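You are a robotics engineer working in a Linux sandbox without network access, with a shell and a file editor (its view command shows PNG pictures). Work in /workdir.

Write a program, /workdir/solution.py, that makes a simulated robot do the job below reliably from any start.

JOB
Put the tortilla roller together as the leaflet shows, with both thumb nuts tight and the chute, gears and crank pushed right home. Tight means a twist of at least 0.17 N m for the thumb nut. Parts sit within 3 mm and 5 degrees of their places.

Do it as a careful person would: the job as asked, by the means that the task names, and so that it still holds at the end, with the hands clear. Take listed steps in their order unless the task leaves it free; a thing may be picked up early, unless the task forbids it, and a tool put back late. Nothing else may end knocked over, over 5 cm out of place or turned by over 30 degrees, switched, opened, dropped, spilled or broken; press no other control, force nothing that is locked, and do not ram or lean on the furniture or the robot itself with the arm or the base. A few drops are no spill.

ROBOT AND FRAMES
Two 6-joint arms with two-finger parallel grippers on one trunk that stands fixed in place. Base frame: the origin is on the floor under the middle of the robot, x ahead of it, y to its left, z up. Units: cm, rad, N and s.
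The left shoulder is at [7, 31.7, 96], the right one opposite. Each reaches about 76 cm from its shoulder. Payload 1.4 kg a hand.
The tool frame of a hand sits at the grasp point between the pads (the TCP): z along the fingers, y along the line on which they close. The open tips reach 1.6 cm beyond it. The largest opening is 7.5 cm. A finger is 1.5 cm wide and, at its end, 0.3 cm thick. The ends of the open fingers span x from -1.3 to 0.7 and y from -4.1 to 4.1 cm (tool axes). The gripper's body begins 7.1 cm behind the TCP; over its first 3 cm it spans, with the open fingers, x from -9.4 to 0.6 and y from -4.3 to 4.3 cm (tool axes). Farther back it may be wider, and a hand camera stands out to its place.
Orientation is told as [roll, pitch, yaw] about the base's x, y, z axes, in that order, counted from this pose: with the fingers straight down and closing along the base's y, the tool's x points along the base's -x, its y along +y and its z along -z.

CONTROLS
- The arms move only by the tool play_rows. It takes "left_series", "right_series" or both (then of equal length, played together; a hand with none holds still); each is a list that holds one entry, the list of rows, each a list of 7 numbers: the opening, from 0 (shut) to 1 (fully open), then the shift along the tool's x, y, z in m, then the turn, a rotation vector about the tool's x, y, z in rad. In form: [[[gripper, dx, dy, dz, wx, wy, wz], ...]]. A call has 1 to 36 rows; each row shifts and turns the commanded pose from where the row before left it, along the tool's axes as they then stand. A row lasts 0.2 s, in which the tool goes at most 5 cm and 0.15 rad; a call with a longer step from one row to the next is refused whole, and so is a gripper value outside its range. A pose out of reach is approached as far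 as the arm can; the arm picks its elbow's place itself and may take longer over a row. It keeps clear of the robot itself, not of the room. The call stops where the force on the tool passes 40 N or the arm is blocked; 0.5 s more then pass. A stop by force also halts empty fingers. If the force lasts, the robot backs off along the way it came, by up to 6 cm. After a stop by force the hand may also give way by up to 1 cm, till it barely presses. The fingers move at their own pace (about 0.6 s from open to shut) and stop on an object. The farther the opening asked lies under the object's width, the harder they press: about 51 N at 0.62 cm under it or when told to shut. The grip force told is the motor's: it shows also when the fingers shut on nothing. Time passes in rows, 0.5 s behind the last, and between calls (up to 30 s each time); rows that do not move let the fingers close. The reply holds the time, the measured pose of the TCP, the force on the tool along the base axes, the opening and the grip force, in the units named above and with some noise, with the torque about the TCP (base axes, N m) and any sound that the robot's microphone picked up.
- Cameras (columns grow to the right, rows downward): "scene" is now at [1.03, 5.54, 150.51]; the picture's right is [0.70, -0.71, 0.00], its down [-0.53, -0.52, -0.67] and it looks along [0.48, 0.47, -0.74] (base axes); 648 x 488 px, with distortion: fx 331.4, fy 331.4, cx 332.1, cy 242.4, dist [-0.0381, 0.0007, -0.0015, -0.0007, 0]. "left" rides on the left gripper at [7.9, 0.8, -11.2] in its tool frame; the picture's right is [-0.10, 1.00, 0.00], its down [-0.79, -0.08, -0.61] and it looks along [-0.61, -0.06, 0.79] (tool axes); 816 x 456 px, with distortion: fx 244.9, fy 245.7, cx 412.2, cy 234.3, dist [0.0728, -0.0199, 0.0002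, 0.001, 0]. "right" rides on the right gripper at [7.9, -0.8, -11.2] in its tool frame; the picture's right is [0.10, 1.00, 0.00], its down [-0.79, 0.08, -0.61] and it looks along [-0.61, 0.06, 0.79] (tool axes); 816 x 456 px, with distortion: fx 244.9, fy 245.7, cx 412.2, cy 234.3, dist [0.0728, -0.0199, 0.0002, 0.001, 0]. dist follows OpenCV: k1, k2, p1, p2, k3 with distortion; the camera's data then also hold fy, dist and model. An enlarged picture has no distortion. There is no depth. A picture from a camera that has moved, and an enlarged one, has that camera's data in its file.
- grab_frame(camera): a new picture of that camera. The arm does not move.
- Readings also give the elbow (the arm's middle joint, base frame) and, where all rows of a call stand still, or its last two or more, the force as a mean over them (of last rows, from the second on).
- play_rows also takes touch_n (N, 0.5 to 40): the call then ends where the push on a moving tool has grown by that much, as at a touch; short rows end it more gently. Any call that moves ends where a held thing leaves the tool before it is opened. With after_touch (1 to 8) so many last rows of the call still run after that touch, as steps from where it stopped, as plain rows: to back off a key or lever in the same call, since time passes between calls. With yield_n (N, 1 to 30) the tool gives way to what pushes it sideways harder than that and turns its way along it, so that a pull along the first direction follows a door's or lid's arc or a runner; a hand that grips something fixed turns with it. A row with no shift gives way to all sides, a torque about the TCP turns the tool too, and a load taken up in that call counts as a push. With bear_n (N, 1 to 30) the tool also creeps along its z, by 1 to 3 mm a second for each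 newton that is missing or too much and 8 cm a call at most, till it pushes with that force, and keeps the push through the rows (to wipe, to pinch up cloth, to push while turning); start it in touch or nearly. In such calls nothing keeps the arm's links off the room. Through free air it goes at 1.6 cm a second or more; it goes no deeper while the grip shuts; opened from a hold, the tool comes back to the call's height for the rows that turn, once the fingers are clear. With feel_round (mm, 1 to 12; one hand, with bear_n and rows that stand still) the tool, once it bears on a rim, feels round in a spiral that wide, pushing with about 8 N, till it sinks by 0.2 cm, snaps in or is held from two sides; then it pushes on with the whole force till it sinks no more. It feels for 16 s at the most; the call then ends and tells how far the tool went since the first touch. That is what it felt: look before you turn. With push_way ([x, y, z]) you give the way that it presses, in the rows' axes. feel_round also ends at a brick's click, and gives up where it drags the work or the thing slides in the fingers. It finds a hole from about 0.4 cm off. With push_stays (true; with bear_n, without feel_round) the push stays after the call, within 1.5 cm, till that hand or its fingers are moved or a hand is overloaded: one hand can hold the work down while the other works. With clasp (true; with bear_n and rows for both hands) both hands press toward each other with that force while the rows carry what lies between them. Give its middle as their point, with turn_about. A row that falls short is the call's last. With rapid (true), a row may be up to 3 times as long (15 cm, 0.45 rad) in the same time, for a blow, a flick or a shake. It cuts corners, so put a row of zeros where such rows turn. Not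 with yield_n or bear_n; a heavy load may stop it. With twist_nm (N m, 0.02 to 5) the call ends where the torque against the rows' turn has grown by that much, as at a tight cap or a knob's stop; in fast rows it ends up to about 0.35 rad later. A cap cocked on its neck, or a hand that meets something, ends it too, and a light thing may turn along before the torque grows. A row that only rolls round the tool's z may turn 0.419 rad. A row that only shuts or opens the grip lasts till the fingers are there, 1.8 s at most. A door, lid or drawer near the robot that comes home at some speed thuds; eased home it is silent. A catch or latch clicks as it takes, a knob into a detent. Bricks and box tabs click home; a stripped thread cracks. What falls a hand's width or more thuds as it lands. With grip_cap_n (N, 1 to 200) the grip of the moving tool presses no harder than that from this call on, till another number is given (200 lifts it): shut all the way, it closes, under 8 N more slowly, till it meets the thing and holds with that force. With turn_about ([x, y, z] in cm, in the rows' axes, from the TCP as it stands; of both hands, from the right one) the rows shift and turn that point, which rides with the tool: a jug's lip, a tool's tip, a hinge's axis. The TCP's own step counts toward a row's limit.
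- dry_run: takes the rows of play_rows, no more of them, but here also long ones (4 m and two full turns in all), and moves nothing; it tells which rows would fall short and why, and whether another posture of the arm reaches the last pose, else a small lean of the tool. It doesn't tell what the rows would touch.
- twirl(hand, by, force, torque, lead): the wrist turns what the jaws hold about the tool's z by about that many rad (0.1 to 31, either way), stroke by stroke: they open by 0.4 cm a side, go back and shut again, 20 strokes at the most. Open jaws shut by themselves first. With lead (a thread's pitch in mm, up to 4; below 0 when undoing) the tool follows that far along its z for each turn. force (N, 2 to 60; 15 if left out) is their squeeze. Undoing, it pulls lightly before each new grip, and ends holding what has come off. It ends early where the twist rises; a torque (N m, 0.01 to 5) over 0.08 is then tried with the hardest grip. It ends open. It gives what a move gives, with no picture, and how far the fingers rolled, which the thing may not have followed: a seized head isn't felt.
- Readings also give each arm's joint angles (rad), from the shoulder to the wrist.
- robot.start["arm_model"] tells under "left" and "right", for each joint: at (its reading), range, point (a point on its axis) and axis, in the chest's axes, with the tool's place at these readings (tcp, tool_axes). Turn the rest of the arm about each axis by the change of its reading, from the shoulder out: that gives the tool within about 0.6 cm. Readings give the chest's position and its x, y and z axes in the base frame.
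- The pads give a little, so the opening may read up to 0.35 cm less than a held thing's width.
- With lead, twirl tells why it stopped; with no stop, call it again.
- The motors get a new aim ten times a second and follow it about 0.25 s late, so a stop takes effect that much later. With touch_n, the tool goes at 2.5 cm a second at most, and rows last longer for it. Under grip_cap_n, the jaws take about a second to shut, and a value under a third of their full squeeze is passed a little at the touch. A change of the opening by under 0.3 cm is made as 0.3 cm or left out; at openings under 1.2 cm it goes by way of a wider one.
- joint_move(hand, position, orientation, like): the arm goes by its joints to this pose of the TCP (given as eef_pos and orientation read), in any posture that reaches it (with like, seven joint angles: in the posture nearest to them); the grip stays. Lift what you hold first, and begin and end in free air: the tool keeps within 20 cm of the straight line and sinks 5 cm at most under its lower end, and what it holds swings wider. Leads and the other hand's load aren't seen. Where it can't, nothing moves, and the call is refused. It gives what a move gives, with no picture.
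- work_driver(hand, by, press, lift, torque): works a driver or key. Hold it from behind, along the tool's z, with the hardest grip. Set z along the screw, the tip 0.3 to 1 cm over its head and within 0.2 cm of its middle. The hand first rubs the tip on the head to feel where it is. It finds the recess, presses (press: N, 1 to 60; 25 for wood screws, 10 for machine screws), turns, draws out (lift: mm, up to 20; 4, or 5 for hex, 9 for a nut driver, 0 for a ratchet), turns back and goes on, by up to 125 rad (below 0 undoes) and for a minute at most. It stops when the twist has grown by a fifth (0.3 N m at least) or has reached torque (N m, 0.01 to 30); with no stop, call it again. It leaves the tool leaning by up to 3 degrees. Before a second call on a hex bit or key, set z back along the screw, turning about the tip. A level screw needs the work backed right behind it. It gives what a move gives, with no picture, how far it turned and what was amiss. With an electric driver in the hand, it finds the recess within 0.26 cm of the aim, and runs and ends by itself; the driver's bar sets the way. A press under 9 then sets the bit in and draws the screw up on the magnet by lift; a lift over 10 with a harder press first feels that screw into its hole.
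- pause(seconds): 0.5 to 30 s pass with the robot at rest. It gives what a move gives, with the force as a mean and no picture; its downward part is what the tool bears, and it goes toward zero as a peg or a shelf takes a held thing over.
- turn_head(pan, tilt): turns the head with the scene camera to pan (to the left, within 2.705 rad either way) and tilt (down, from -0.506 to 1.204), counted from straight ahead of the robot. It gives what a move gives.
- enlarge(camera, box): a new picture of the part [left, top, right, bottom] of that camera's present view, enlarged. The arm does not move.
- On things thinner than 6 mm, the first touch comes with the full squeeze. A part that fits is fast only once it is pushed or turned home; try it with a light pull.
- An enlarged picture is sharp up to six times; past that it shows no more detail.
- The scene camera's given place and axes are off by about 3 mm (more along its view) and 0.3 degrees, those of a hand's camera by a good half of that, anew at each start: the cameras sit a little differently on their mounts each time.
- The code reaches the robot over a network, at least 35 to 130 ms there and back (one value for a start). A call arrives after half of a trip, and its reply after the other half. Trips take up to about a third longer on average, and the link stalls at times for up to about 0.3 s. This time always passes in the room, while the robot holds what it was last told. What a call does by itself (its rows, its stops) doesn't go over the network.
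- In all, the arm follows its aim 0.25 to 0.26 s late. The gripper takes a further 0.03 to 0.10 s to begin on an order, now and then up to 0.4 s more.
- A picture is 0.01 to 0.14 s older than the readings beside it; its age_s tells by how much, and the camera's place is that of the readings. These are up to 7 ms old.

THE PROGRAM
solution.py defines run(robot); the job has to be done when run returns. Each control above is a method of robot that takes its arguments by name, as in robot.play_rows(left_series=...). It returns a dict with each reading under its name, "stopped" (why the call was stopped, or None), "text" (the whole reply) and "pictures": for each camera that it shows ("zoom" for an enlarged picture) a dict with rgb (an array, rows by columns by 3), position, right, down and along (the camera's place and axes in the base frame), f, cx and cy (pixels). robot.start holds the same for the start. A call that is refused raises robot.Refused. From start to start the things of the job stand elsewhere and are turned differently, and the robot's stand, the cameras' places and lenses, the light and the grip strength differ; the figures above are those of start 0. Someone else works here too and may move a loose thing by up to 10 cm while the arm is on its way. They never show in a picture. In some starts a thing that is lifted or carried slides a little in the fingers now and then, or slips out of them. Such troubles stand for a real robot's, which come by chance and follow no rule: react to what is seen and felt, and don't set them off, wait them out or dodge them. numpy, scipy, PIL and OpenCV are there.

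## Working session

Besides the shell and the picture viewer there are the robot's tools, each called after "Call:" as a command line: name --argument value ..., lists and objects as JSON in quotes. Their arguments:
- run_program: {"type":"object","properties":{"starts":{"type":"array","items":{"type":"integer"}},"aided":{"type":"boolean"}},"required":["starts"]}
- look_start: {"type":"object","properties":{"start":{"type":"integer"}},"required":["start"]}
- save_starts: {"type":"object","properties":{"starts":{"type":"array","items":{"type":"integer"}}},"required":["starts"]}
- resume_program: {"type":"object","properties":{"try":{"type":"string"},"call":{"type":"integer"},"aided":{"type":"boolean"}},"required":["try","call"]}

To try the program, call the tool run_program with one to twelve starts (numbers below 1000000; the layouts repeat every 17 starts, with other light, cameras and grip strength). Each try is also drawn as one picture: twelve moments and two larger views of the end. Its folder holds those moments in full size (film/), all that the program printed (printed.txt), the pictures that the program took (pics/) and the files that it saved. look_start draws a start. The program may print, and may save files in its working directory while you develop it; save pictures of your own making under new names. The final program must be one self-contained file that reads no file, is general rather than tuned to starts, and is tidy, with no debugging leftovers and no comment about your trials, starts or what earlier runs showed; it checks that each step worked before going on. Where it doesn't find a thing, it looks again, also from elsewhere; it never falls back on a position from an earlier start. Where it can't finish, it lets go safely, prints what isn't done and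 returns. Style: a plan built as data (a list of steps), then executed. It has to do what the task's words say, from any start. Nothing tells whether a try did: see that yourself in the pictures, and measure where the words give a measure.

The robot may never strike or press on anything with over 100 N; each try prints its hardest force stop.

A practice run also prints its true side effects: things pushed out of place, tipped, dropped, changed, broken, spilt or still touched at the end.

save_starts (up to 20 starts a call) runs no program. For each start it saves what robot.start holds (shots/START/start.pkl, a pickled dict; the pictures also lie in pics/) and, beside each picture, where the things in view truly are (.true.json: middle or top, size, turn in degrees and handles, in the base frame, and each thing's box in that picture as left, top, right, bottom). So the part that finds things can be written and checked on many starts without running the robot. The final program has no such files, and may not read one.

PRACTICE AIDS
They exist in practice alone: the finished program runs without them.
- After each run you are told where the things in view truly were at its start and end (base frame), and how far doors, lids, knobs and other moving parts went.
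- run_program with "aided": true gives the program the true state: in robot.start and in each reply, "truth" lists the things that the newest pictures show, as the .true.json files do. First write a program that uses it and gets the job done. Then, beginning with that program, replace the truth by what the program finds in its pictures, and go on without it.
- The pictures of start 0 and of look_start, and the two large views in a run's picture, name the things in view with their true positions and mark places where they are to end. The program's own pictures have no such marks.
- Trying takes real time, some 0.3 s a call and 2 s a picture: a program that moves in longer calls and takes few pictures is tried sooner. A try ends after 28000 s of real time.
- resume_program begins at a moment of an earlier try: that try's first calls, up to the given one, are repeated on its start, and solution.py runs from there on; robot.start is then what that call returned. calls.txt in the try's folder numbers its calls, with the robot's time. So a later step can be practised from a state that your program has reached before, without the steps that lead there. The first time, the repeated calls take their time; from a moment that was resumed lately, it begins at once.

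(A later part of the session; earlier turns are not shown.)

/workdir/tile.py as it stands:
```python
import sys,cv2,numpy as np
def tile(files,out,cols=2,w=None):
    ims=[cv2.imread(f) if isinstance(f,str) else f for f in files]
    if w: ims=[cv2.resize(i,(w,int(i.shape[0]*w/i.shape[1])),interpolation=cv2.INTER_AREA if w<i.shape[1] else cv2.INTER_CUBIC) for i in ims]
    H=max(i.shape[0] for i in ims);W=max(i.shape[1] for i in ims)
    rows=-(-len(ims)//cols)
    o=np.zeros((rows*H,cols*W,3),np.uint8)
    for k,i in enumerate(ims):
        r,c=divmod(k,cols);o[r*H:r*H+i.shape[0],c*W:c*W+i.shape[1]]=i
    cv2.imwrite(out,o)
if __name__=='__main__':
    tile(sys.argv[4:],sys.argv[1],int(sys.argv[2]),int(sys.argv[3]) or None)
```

View /workdir/pics/v.png

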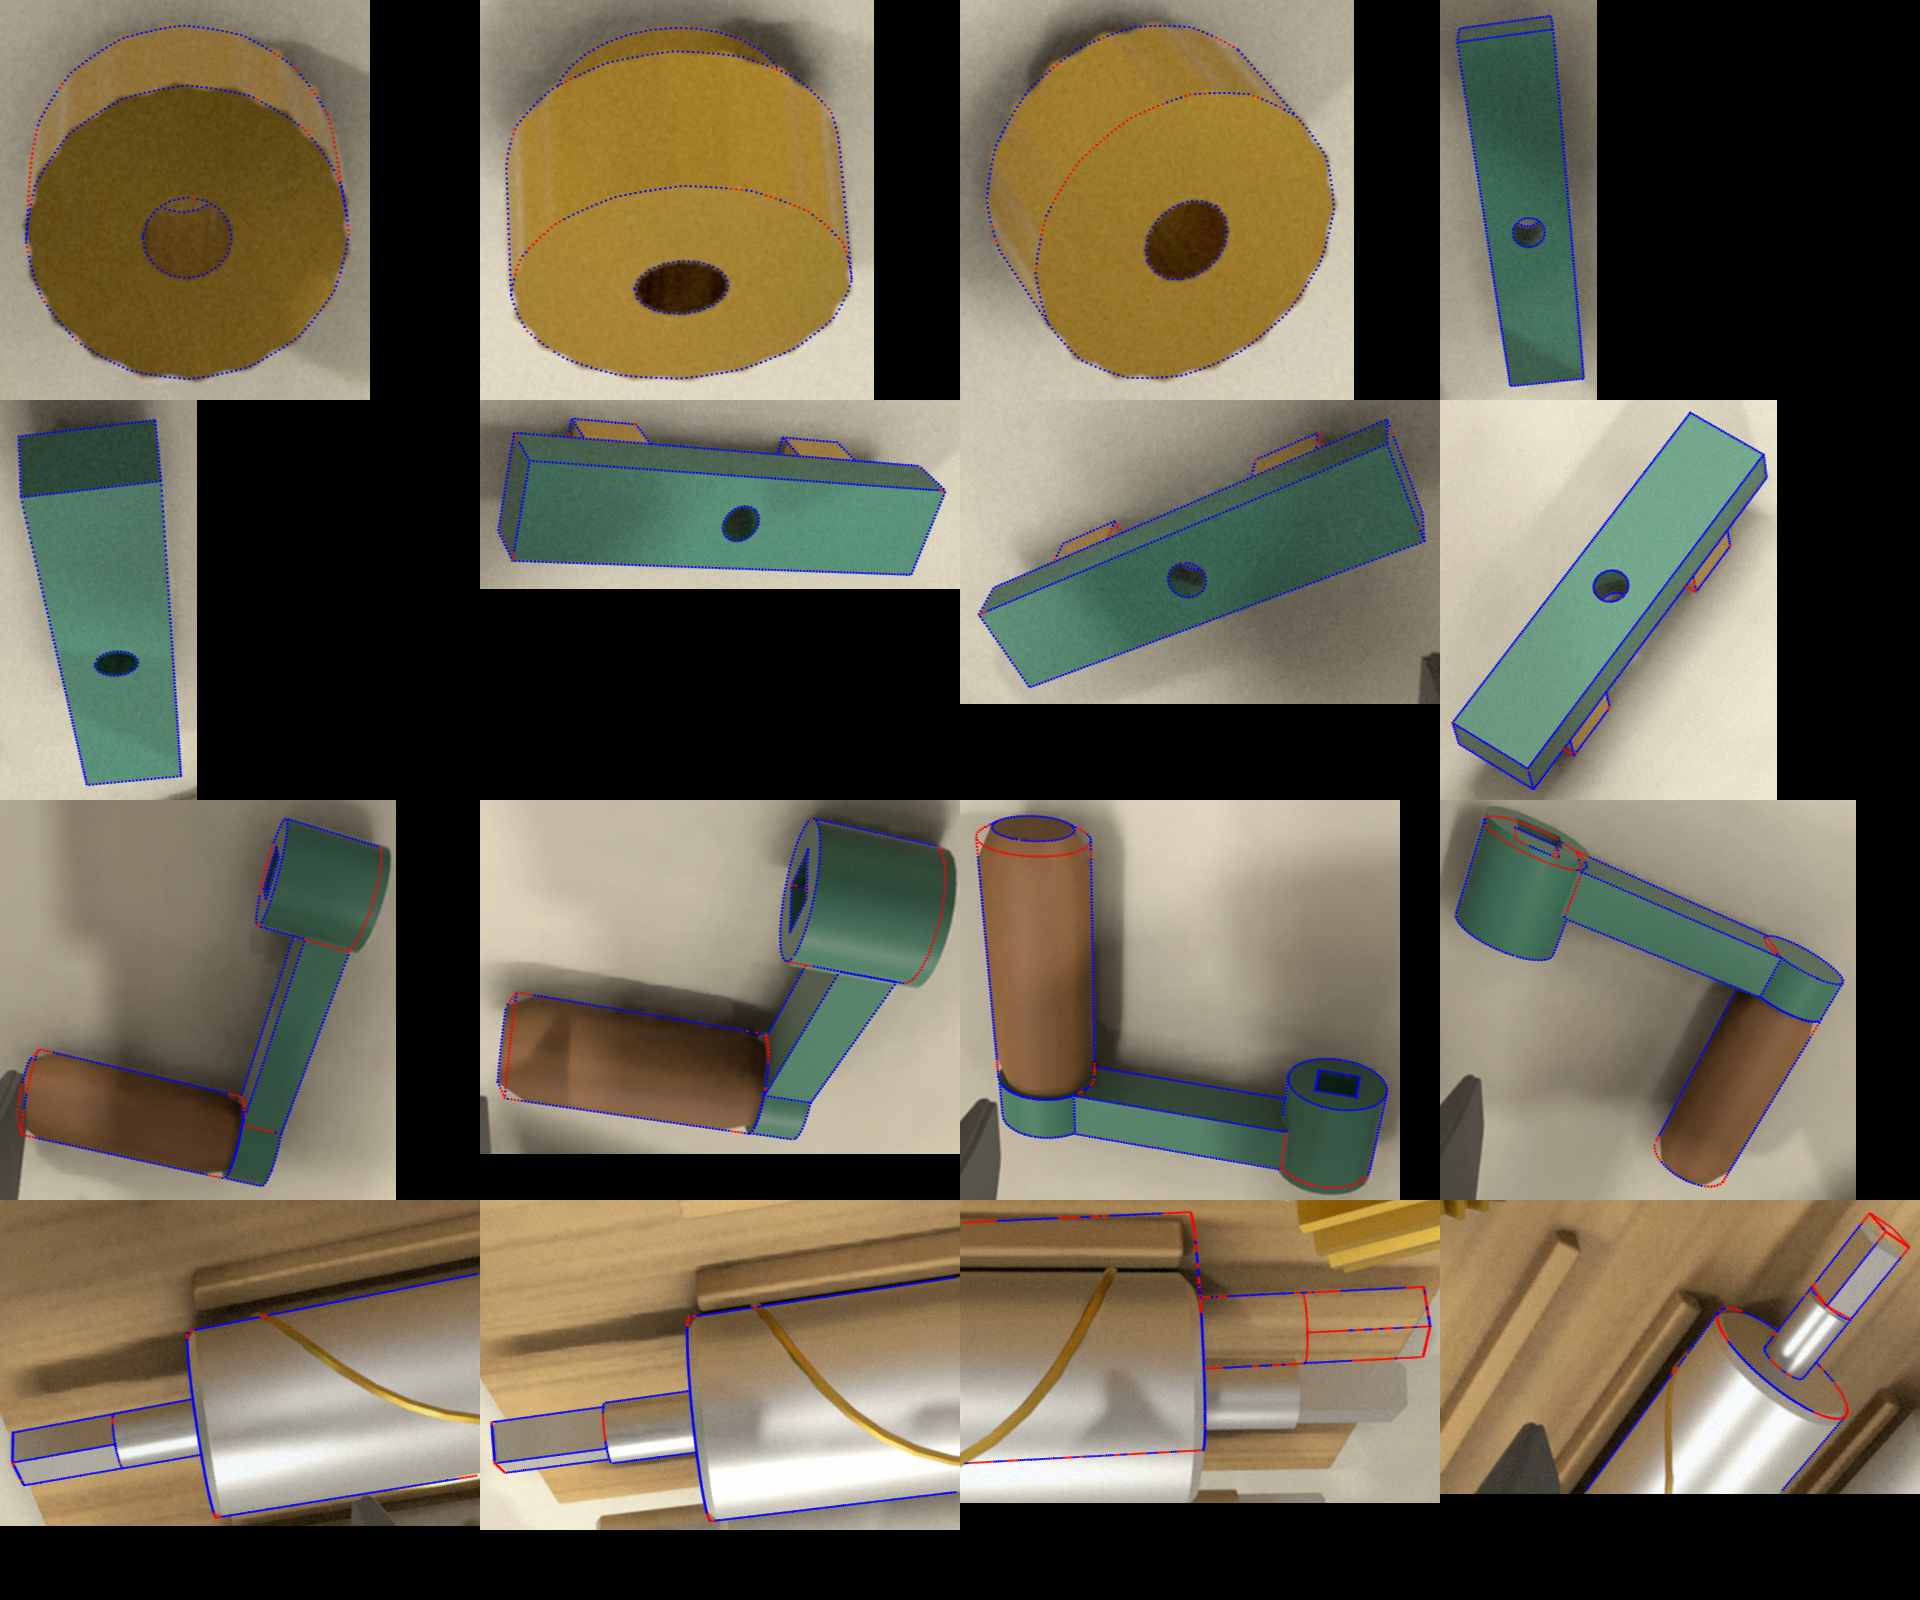

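```bash
cd /workdir && ls && ls src dev runs && wc -l src/* dev/*.py && cat src/a_geometry.py src/b_shape.py
```

```text
dev
mk.sh
montage.py
pics
runs
shots
solution.py
src
start0
tile.py
truths.py
dev:
FP.pkl
FP2.pkl
_all.py
bundle.py
core0.py
e1.py
e2.py
f5.pkl
grid.py
lib.py
ls.py
m_frame.py
m_parts.py
t1.py
t2.py
t3.py
t4.py

runs:
002_start1
003_start0
004_start1
005_start1
006_start1

src:
a_geometry.py
b_shape.py
c_models.py
d_vision.py
   76 src/a_geometry.py
  118 src/b_shape.py
    5 src/c_models.py
  196 src/d_vision.py
  395 dev/_all.py
   32 dev/bundle.py
   88 dev/core0.py
   28 dev/e1.py
   52 dev/e2.py
   17 dev/grid.py
   22 dev/lib.py
   13 dev/ls.py
   25 dev/m_frame.py
   47 dev/m_parts.py
   10 dev/t1.py
   17 dev/t2.py
   18 dev/t3.py
   15 dev/t4.py
 1174 total
import cv2
import numpy as np
from scipy.spatial.transform import Rotation

# ---------------------------------------------------------------- geometry (cm, rad)

DEG = np.pi / 180
X, Y, Z = np.eye(3)


def rigid(R=None, p=(0, 0, 0)):
    M = np.eye(4)
    if R is not None:
        M[:3, :3] = R
    M[:3, 3] = p
    return M


def shift(x=0.0, y=0.0, z=0.0):
    return rigid(None, (x, y, z))


def rotation(vector):
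    return cv2.Rodrigues(np.array(vector, float))[0]


def turn(axis, angle, about=(0, 0, 0)):
    R = rotation(np.multiply(axis, angle))
    return rigid(R, about - R @ about)


def turn_of(M):
    return Rotation.from_matrix(M[:3, :3]).as_rotvec()


def inverse(M):
    return rigid(M[:3, :3].T, -M[:3, :3].T @ M[:3, 3])


def moved(M, points):
    return np.asarray(points, float) @ M[:3, :3].T + M[:3, 3]


def norm(v):
    return float(np.linalg.norm(v))


def unit(v):
    return np.asarray(v, float) / max(norm(v), 1e-12)


def wrap(angle, period=2 * np.pi):
    return (angle + period / 2) % period - period / 2


def nudge(twist, pivot=(0, 0, 0)):
    """The motion that turns by twist[3:] about the pivot and shifts by twist[:3]."""
    R = rotation(twist[3:])
    return rigid(R, pivot - R @ pivot + twist[:3])


def gap(A, B):
    """The twist about A's origin that takes pose A to pose B."""
    return np.concatenate([B[:3, 3] - A[:3, 3], turn_of(B @ inverse(A))])


def between(A, B, share):
    return nudge(gap(A, B) * share, A[:3, 3]) @ A


def heading(M):
    return np.arctan2(M[1, 0], M[0, 0])


def corners(low, high):
    return np.array([[x, y, z] for x in (low[0], high[0]) for y in (low[1], high[1]) for z in (low[2], high[2])])


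# ---------------------------------------------------------------- shapes

ALONG_X = rigid(np.array([Y, Z, X]).T)


def circle(radius, count=32, centre=(0, 0), start=0.0, sweep=None):
    angles = start + (np.arange(count) * 2 * np.pi / count if sweep is None else np.linspace(0, sweep, count))
    return np.stack([np.cos(angles), np.sin(angles)], 1) * np.reshape(radius, (-1, 1)) + centre


def rectangle(x0, x1, y0, y1):
    return np.array([[x0, y0], [x1, y0], [x1, y1], [x0, y1]], float)


def level(outline, z):
    return np.column_stack([outline, np.full(len(outline), z)])


def loft(rings, bores=(), at=np.eye(4), creases=True):
    """A solid through counter-clockwise rings, listed from below; each bore is a list of rings too."""
    points, faces, lids = [], [], ([], [])
    for k, stack in enumerate([rings, *bores]):
        loops = []
        for ring in stack:
            loops.append(list(range(len(points), len(points) + len(ring))))
            points += list(ring[::-1] if k else ring)
        for low, high in zip(loops, loops[1:]):
            faces += [[[low[i - 1], low[i], high[i], high[i - 1]]] for i in range(len(low))]
        lids[0].append(loops[0][::-1])
        lids[1].append(loops[-1])
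    return moved(at, points), faces + list(lids), creases


def prism(outline, low, high, holes=(), **more):
    return loft([level(outline, low), level(outline, high)], [[level(h, low), level(h, high)] for h in holes], **more)


def lathe(profile, count=32, centre=(0, 0), **more):
    return loft([level(circle(r, count, centre), z) for r, z in profile], **more)


def block(low, high, **more):
    return prism(rectangle(low[0], high[0], low[1], high[1]), low[2], high[2], **more)


class Shape:
    """The faces and edges of a rigid thing, as a camera would see them."""

    def __init__(self, *solids, paint=None):
        self.paint = paint
        sides, creased, count, face = [], [], 0, 0
        for points, faces, creases in solids:
            for loops in faces:
                sides += [(count + loop[i - 1], count + loop[i], face) for loop in loops for i in range(len(loop))]
                creased.append(creases)
                face += 1
            count += len(points)
        self.points = np.vstack([solid[0] for solid in solids])
        self.low, self.high = self.points.min(0), self.points.max(0)
        self.sides = np.array(sides)
        self.first = np.searchsorted(self.sides[:, 2], np.arange(face))
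        normals = np.add.reduceat(np.cross(self.points[self.sides[:, 0]], self.points[self.sides[:, 1]]), self.first)
        self.normals = normals / np.maximum(np.linalg.norm(normals, axis=1, keepdims=True), 1e-12)
        owner = {(a, b): f for a, b, f in sides}
        self.edges = np.array([(a, b, f, owner[b, a]) for a, b, f in sides if a < b])
        bend = (self.normals[self.edges[:, 2]] * self.normals[self.edges[:, 3]]).sum(1)
        self.sharp = (bend < np.cos(26 * DEG)) & np.array(creased)[self.edges[:, 2]]

    def seen_from(self, M):
        """Corners, face normals and face offsets in the camera's axes; an offset under 0 faces the camera."""
        points, normals = moved(M, self.points), self.normals @ M[:3, :3].T
        return points, normals, (normals * points[self.sides[self.first, 0]]).sum(1)

    def hides(self, M, spots):
        """Which of these spots (camera axes) lie behind the shape."""
        points, normals, offsets = self.seen_from(M)
        hidden = np.zeros(len(spots), bool)
        front = (offsets < -1e-6) & (np.minimum.reduceat(points[self.sides[:, 0], 2], self.first) > 0.3)
        if not front.any():
            return hidden
        flat = (points[:, :2] / np.maximum(points[:, 2:], 0.3)).astype(np.float32)
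        rays = spots / spots[:, 2:]
        sides = self.sides[front[self.sides[:, 2]]]
        a, b = flat[sides[:, 0]], flat[sides[:, 1]]
        near = np.flatnonzero(((rays[:, :2] > a.min(0)) & (rays[:, :2] < a.max(0))).all(1))
        u, v = rays[near, :1].astype(np.float32), rays[near, 1:2].astype(np.float32)
        rise = b[:, 1] - a[:, 1]
        slope = (b[:, 0] - a[:, 0]) / np.where(rise == 0, 1, rise)
        crossed = ((a[:, 1] > v) != (b[:, 1] > v)) & (u < a[:, 0] + (v - a[:, 1]) * slope)
        inside = np.logical_xor.reduceat(crossed, np.searchsorted(sides[:, 2], np.flatnonzero(front)), axis=1)
        depth = offsets[front] / np.minimum(rays[near] @ normals[front].T, -1e-9)
        hidden[near] = (inside & (depth < spots[near, 2:] - 0.04)).any(1)
        return hidden

    def edge_spots(self, M, view, most):
        """Evenly spread spots on the edges in view: the edge and the share along it, for each."""
        points, _, offsets = self.seen_from(M)
        one, other = offsets[self.edges[:, 2]] < 0, offsets[self.edges[:, 3]] < 0
        ahead = (points[self.edges[:, :2], 2] > 1).all(1)
        chosen = np.flatnonzero(((one != other) | (one & self.sharp)) & ahead)
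        if not len(chosen):
            return chosen, np.zeros(0)
        a, b = points[self.edges[chosen, 0]], points[self.edges[chosen, 1]]
        lengths = np.minimum(np.linalg.norm(view.pixels(b) - view.pixels(a), axis=1), 2500) + 1e-9
        ends = np.cumsum(lengths)
        marks = np.arange(1, ends[-1], 2.5)
        which = np.searchsorted(ends, marks)
        share = 1 - (ends[which] - marks) / lengths[which]
        keep = np.flatnonzero(view.shows(view.pixels(a[which] + (b - a)[which] * share[:, None]), 4))
        if len(keep) > most:
            keep = keep[np.linspace(0, len(keep) - 1, most).astype(int)]
        return chosen[which[keep]], share[keep]

    def on_edges(self, edges, share):
        a, b = self.points[self.edges[edges, 0]], self.points[self.edges[edges, 1]]
        return a + (b - a) * share[:, None], b - a
```

```bash
cd /workdir && cat src/d_vision.py dev/lib.py dev/bundle.py
```

```text
# ---------------------------------------------------------------- fitting shapes to pictures

def camera_pose(picture):
    u, _, v = np.linalg.svd(np.array([picture['right'], picture['down'], picture['along']], float).T)
    return rigid(u @ v, picture['position'])


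class View:
    """A picture without distortion, its camera's pose, and the (shape, pose) pairs that may block it."""

    def __init__(self, picture, pose=None, blocked_by=()):
        self.pose = camera_pose(picture) if pose is None else pose
        self.blocked_by = list(blocked_by)
        self.focal = np.array([picture['f'], picture.get('fy', picture['f'])], float)
        self.centre = np.array([picture['cx'], picture['cy']], float) + PIXEL_ORIGIN
        rgb = np.ascontiguousarray(picture['rgb'])
        if 'dist' in picture:
            K = np.array([[self.focal[0], 0, self.centre[0]], [0, self.focal[1], self.centre[1]], [0, 0, 1]])
            maps = cv2.initUndistortRectifyMap(K, np.array(picture['dist'], float), None, K, rgb.shape[1::-1], cv2.CV_32FC1)
            rgb = cv2.remap(rgb, *maps, cv2.INTER_CUBIC, borderMode=cv2.BORDER_REPLICATE)
        self.rgb = rgb
        self.size = np.array(rgb.shape[1::-1])
        self.smooth = cv2.GaussianBlur(rgb.astype(np.float32), (0, 0), 0.7)
        opponents = np.float32([[0.5, 0.5, 0.5], [1.3, -1.3, 0], [0.6, 0.6, -1.2]])
        self.tones = cv2.transform(np.sqrt(self.smooth + 8) * 22, opponents)
        self.slopes, self.paints = {}, {}

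    def paint(self, name):
        """How far each pixel has this paint's colour, from 0 to 1."""
        if name not in self.paints:
            red, green, blue = cv2.split(cv2.GaussianBlur(self.smooth, (0, 0), 0.7) + 4)
            if name == 'green':
                share = ((green - red) / (green + red) - 0.05) / 0.07
            elif name == 'brass':
                share = ((red - blue) / (red + blue) - 0.25) / 0.12
            else:
                share = np.ones_like(red)
            self.paints[name] = np.clip(share, 0, 1)
        return self.paints[name]

    def pixels(self, spots):
        return spots[..., :2] / np.maximum(spots[..., 2:], 0.1) * self.focal + self.centre

    def project(self, points):
        return self.pixels(moved(inverse(self.pose), points))

    def on_plane(self, pixels, height):
        flat = (np.asarray(pixels, float) - self.centre) / self.focal
        rays = np.concatenate([flat, np.ones_like(flat[..., :1])], -1) @ self.pose[:3, :3].T
        return self.pose[:3, 3] + rays * (height - self.pose[2, 3]) / rays[..., 2:]

    def shows(self, pixels, border=0):
        return ((pixels >= border) & (pixels <= self.size - 1 - border)).all(-1)

    def edge_maps(self, step, paint):
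        """How clearly an edge of this paint runs through each pixel, for eight directions, at one pixel in `step`."""
        if (step, paint) not in self.slopes:
            small, painted = (cv2.resize(image, None, fx=1 / step, fy=1 / step, interpolation=cv2.INTER_AREA)
                              for image in (self.tones, self.paint(paint)))
            gx, gy = (cv2.Sobel(small, cv2.CV_32F, *way, scale=1 / 8) for way in ((1, 0), (0, 1)))
            xx, yy, xy = (gx * gx).sum(2), (gy * gy).sum(2), (gx * gy).sum(2)
            size = np.sqrt(xx + yy) + 1e-6
            strength = size ** 2 / (size ** 2 + 7 ** 2) * cv2.dilate(painted, np.ones((3, 3), np.uint8))
            maps = [strength * np.maximum(((xx - yy) * np.cos(a) + 2 * xy * np.sin(a)) / size ** 2, 0) ** 3
                    for a in np.arange(8) * np.pi / 4]
            maps = [cv2.GaussianBlur(m, (0, 0), 0.8) - cv2.GaussianBlur(m, (0, 0), 5) for m in np.float32(maps)]
            self.slopes[step, paint] = np.pad(np.array(maps), ((0, 0), (1, 1), (1, 1)))
        return self.slopes[step, paint]


class Outline:
    """The visible edge spots of a shape in one view, and the picture's edges near them."""

    def __init__(self, shape, pose, view, most=700):
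        self.view, self.paint, self.to_camera = view, shape.paint, inverse(view.pose)
        M = self.to_camera @ pose
        edges, share = shape.edge_spots(M, view, most)
        spots = moved(M, shape.on_edges(edges, share)[0])
        clear = ~shape.hides(M, spots)
        for other, place in view.blocked_by:
            clear[clear] = ~other.hides(self.to_camera @ place, spots[clear])
        self.edges, self.share = edges[clear], share[clear]
        self.points, ways = shape.on_edges(self.edges, self.share)
        self.pixels = self.at(pose)
        along = view.pixels(moved(M, self.points + ways * 0.01)) - self.pixels
        self.along = along / np.maximum(np.linalg.norm(along, axis=1, keepdims=True), 1e-12)
        self.across = self.along[:, ::-1] * [1, -1]

    def at(self, pose):
        return self.view.pixels(moved(self.to_camera @ pose, self.points))

    def agreement(self, pixels, step):
        """The mean edge strength under the spots, for a stack of places of them."""
        maps = self.view.edge_maps(step, self.paint)
        way = np.round(np.arctan2(self.across[:, 1], self.across[:, 0]) * 8 / np.pi).astype(int) % 8
        cell = np.floor((pixels + 0.5) / step).astype(int) + 1
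        columns, rows = np.clip(cell[..., 0], 0, maps.shape[2] - 1), np.clip(cell[..., 1], 0, maps.shape[1] - 1)
        return maps[way, rows, columns].sum(-1) / max(len(way), 1)

    def search(self, reach):
        """Finds the strongest few edges across each spot."""
        steps = np.arange(-reach - 2, reach + 3, dtype=np.float32)
        line = self.pixels[:, None] + self.across[:, None] * steps[:, None]
        profile = sum(cv2.remap(self.view.tones, np.float32(line + self.along[:, None] * k), None, cv2.INTER_LINEAR,
                                borderMode=cv2.BORDER_REPLICATE) for k in (-3, -1.5, 0, 1.5, 3)) / 5
        slope = np.linalg.norm(profile[:, 2:] - profile[:, :-2], axis=2) / 2
        before, here, after = slope[:, :-2], slope[:, 1:-1], slope[:, 2:]
        painted = cv2.remap(self.view.paint(self.paint), np.float32(line), None, cv2.INTER_LINEAR)
        peaks = np.where((here > before) & (here >= after) & (here > 2.5), here, 0) * np.maximum(painted[:, :-4], painted[:, 4:])
        places = steps[2:-2] + 0.5 * (before - after) / np.minimum(before - 2 * here + after, -1e-6)
        best = np.argsort(-peaks, axis=1)[:, :4]
        peaks = np.take_along_axis(peaks, best, 1)
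        self.offsets = np.where(peaks > 0, np.take_along_axis(places, best, 1), 1e3)
        self.strengths = peaks ** 2 / (peaks ** 2 + 7 ** 2) * np.sqrt(peaks / np.maximum(peaks[:, :1], 1e-6))

    def slide(self, pose):
        return ((self.at(pose) - self.pixels) * self.across).sum(1)

    def pull(self, slide, blur):
        """How far each spot should slide to meet its edge, and how surely."""
        apart = self.offsets - slide[:, None]
        likely = self.strengths * np.exp(-0.5 * (apart / blur) ** 2)
        total = likely.sum(1) + 1e-9
        return (likely * apart).sum(1) / total, total / (total + 0.1)


def leeway(pose, shifts, turns, axes=None):
    """The twists (columns, one sigma each) by which a pose may be wrong, along the given axes."""
    axes = np.eye(3) if axes is None else axes[:3, :3]
    return np.block([[axes * np.broadcast_to(shifts, 3), np.zeros((3, 3))],
                     [np.zeros((3, 3)), axes * np.broadcast_to(turns, 3)]])


class Fit:
    """The pose of a shape that best meets the edges in the views, starting from a guess."""

    def __init__(self, shape, guess, views, doubt, reach=8, pivot=None, start=None, most=700):
        self.shape, self.guess, self.views, self.doubt, self.most = shape, guess, views, doubt, most
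        self.pivot = guess[:3, 3] if pivot is None else pivot
        self.state = np.zeros(doubt.shape[1]) if start is None else start
        self.firmness = np.eye(doubt.shape[1])
        self.match, self.count = 0.0, 0
        if reach > 10:
            self.sweep(reach)
        for span, blurs in ((10, (5, 4, 3)), (6, (2.5, 2, 1.5)), (3, (1.2, 1, 0.8))):
            if span <= max(reach, 3) * 1.25:
                self.settle(span, blurs)
        self.pose = self.pose_at(self.state)
        self.spread = doubt @ np.linalg.inv(self.firmness) @ doubt.T

    def pose_at(self, state):
        return nudge(self.doubt @ state, self.pivot) @ self.guess

    def outlines(self, most):
        found = [Outline(self.shape, self.pose_at(self.state), view, most) for view in self.views]
        return [outline for outline in found if len(outline.points) >= 8]

    def nudged(self):
        return [self.pose_at(self.state + step) for step in np.eye(len(self.state)) * 1e-3]

    def sweep(self, reach):
        """Tries the two ways in which the doubt moves the outline most, on a grid."""
        outlines = self.outlines(400)
        if not outlines:
            return
        rates = [np.stack([o.at(pose) - o.pixels for pose in self.nudged()], -1) * 1e3 for o in outlines]
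        stacked = np.concatenate(rates).reshape(-1, len(self.state))
        _, sizes, ways = np.linalg.svd(stacked, full_matrices=False)
        sizes = sizes / np.sqrt(len(stacked) / 2)
        step = 2 if reach < 45 else 4
        spans = [np.arange(-n, n + 1) * step / size for size in sizes[:2] for n in [int(min(reach, 3.5 * size) / step)]]
        grid = np.stack(np.meshgrid(*spans), -1).reshape(-1, len(spans))
        states = grid @ ways[:len(spans)]
        score = sum(o.agreement(o.pixels + np.einsum('nak,gk->gna', rate, states, optimize=True), step) * len(o.points)
                    for o, rate in zip(outlines, rates))
        score = score * np.exp(-0.02 * (grid ** 2).sum(1))
        self.state = self.state + states[np.argmax(score)]

    def settle(self, span, blurs):
        outlines = self.outlines(self.most)
        self.count = sum(len(o.points) for o in outlines)
        if not outlines:
            return
        for outline in outlines:
            outline.search(span)
        rates = np.concatenate([np.stack([o.slide(pose) for pose in self.nudged()], 1) * 1e3 for o in outlines])
        worth = np.concatenate([np.full(len(o.points), min(0.4, 120 / len(o.points))) for o in outlines])
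        for blur in np.repeat(blurs, 3):
            pose = self.pose_at(self.state)
            pull, sure = (np.concatenate(x) for x in zip(*(o.pull(o.slide(pose), blur) for o in outlines)))
            weighted = rates.T * sure * worth / max(blur / 2, 0.6) ** 2
            self.firmness = weighted @ rates + np.eye(len(self.state))
            self.state = self.state + 1.3 * np.linalg.solve(self.firmness, weighted @ pull - self.state)
        self.match = float(sure.mean())
import glob,sys,os
_src=''.join(open(f).read() for f in sorted(glob.glob('/workdir/src/[a-y]_*.py')))
exec(compile(_src,'/workdir/dev/_all.py','exec'))
open('/workdir/dev/_all.py','w').write(_src)
import pickle,time
sys.path.insert(0,'/workdir')
from tile import tile
def load(n): return pickle.load(open(glob.glob(f'/workdir/runs/{int(n):03d}_*/log.pkl')[0],'rb'))
np.set_printoptions(precision=3,suppress=True,linewidth=170)
def draw(view,things,s=1,txt='',im=None,most=3000):
    if im is None:
        im=(255*(view.rgb[:,:,::-1]/255.)**0.8).astype(np.uint8)
        im=cv2.resize(im,None,fx=s,fy=s,interpolation=cv2.INTER_CUBIC)
    for sh,P in things:
        o=Outline(sh,P,view,most)
        if len(o.points)==0: continue
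        o.search(3); _,sure=o.pull(np.zeros(len(o.points)),0.8)
        for p,u in zip(o.pixels,sure):
            cv2.circle(im,tuple(np.round(((p+.5)*s-.5)*8).astype(int)),4,(255,0,0) if u>.5 else (0,0,255),-1,cv2.LINE_AA,3)
    cv2.putText(im,txt,(5,18),0,.55,(255,0,255),2)
    return im
def show(ims,cols=2,w=None,name='v'): tile(ims,f'/workdir/pics/{name}.png',cols,w)
from lib import *
def bundle(build,P,items,free,rounds=((6,2.5),(4,1.5),(3,1.0),(3,.8),(3,.8)),most=1500,verbose=True):
    """items: dicts(views,pose,doubt,[pivot]); refines the params in free and each item's pose"""
    P=dict(P); k=len(free)
    for it in items: it.setdefault('state',np.zeros(it['doubt'].shape[1])); it.setdefault('guess',it['pose']); it.setdefault('pivot',it['guess'][:3,3])
    at=lambda it,s: nudge(it['doubt']@s,it['pivot'])@it['guess']
    for span,blur in rounds:
        sh=build(**P); alt=[build(**{**P,n:P[n]+1e-3}) for n in free]
        n=k+sum(len(it['state']) for it in items); rows=[]; c=k
        for it in items:
            m=len(it['state']); pose=at(it,it['state'])
            for v in it['views']:
                o=Outline(sh,pose,v,most)
                if len(o.points)<8: continue
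                o.search(span); J=np.zeros((len(o.points),n)); pts=o.points
                for j,a in enumerate(alt): o.points=a.on_edges(o.edges,o.share)[0]; J[:,j]=o.slide(pose)*1e3
                o.points=pts
                for j in range(m): J[:,c+j]=o.slide(at(it,it['state']+np.eye(m)[j]*1e-3))*1e3
                rows.append((o,J))
            c+=m
        x=np.zeros(n); s0=np.concatenate([np.zeros(k)]+[it['state'] for it in items]); pri=np.r_[np.full(k,25.),np.ones(n-k)]
        for _ in range(8):
            H=np.diag(pri); g=-pri*(s0+x); ms=[]
            for o,J in rows:
                pull,sure=o.pull(J@x,blur); W=J.T*sure*min(.5,200/len(J))/.36; H=H+W@J; g=g+W@pull; ms.append(sure.mean())
            x+=np.linalg.solve(H,g)
        for j,nm in enumerate(free): P[nm]+=x[j]
        c=k
        for it in items: m=len(it['state']); it['state']=it['state']+x[c:c+m]; c+=m; it['pose']=at(it,it['state'])
    sd=np.sqrt(np.diag(np.linalg.inv(H)))
    if verbose: print(', '.join(f'{n}={P[n]:.3f}~{sd[j]:.3f}' for j,n in enumerate(free))); print('match',np.round(ms,2))
    return P
```

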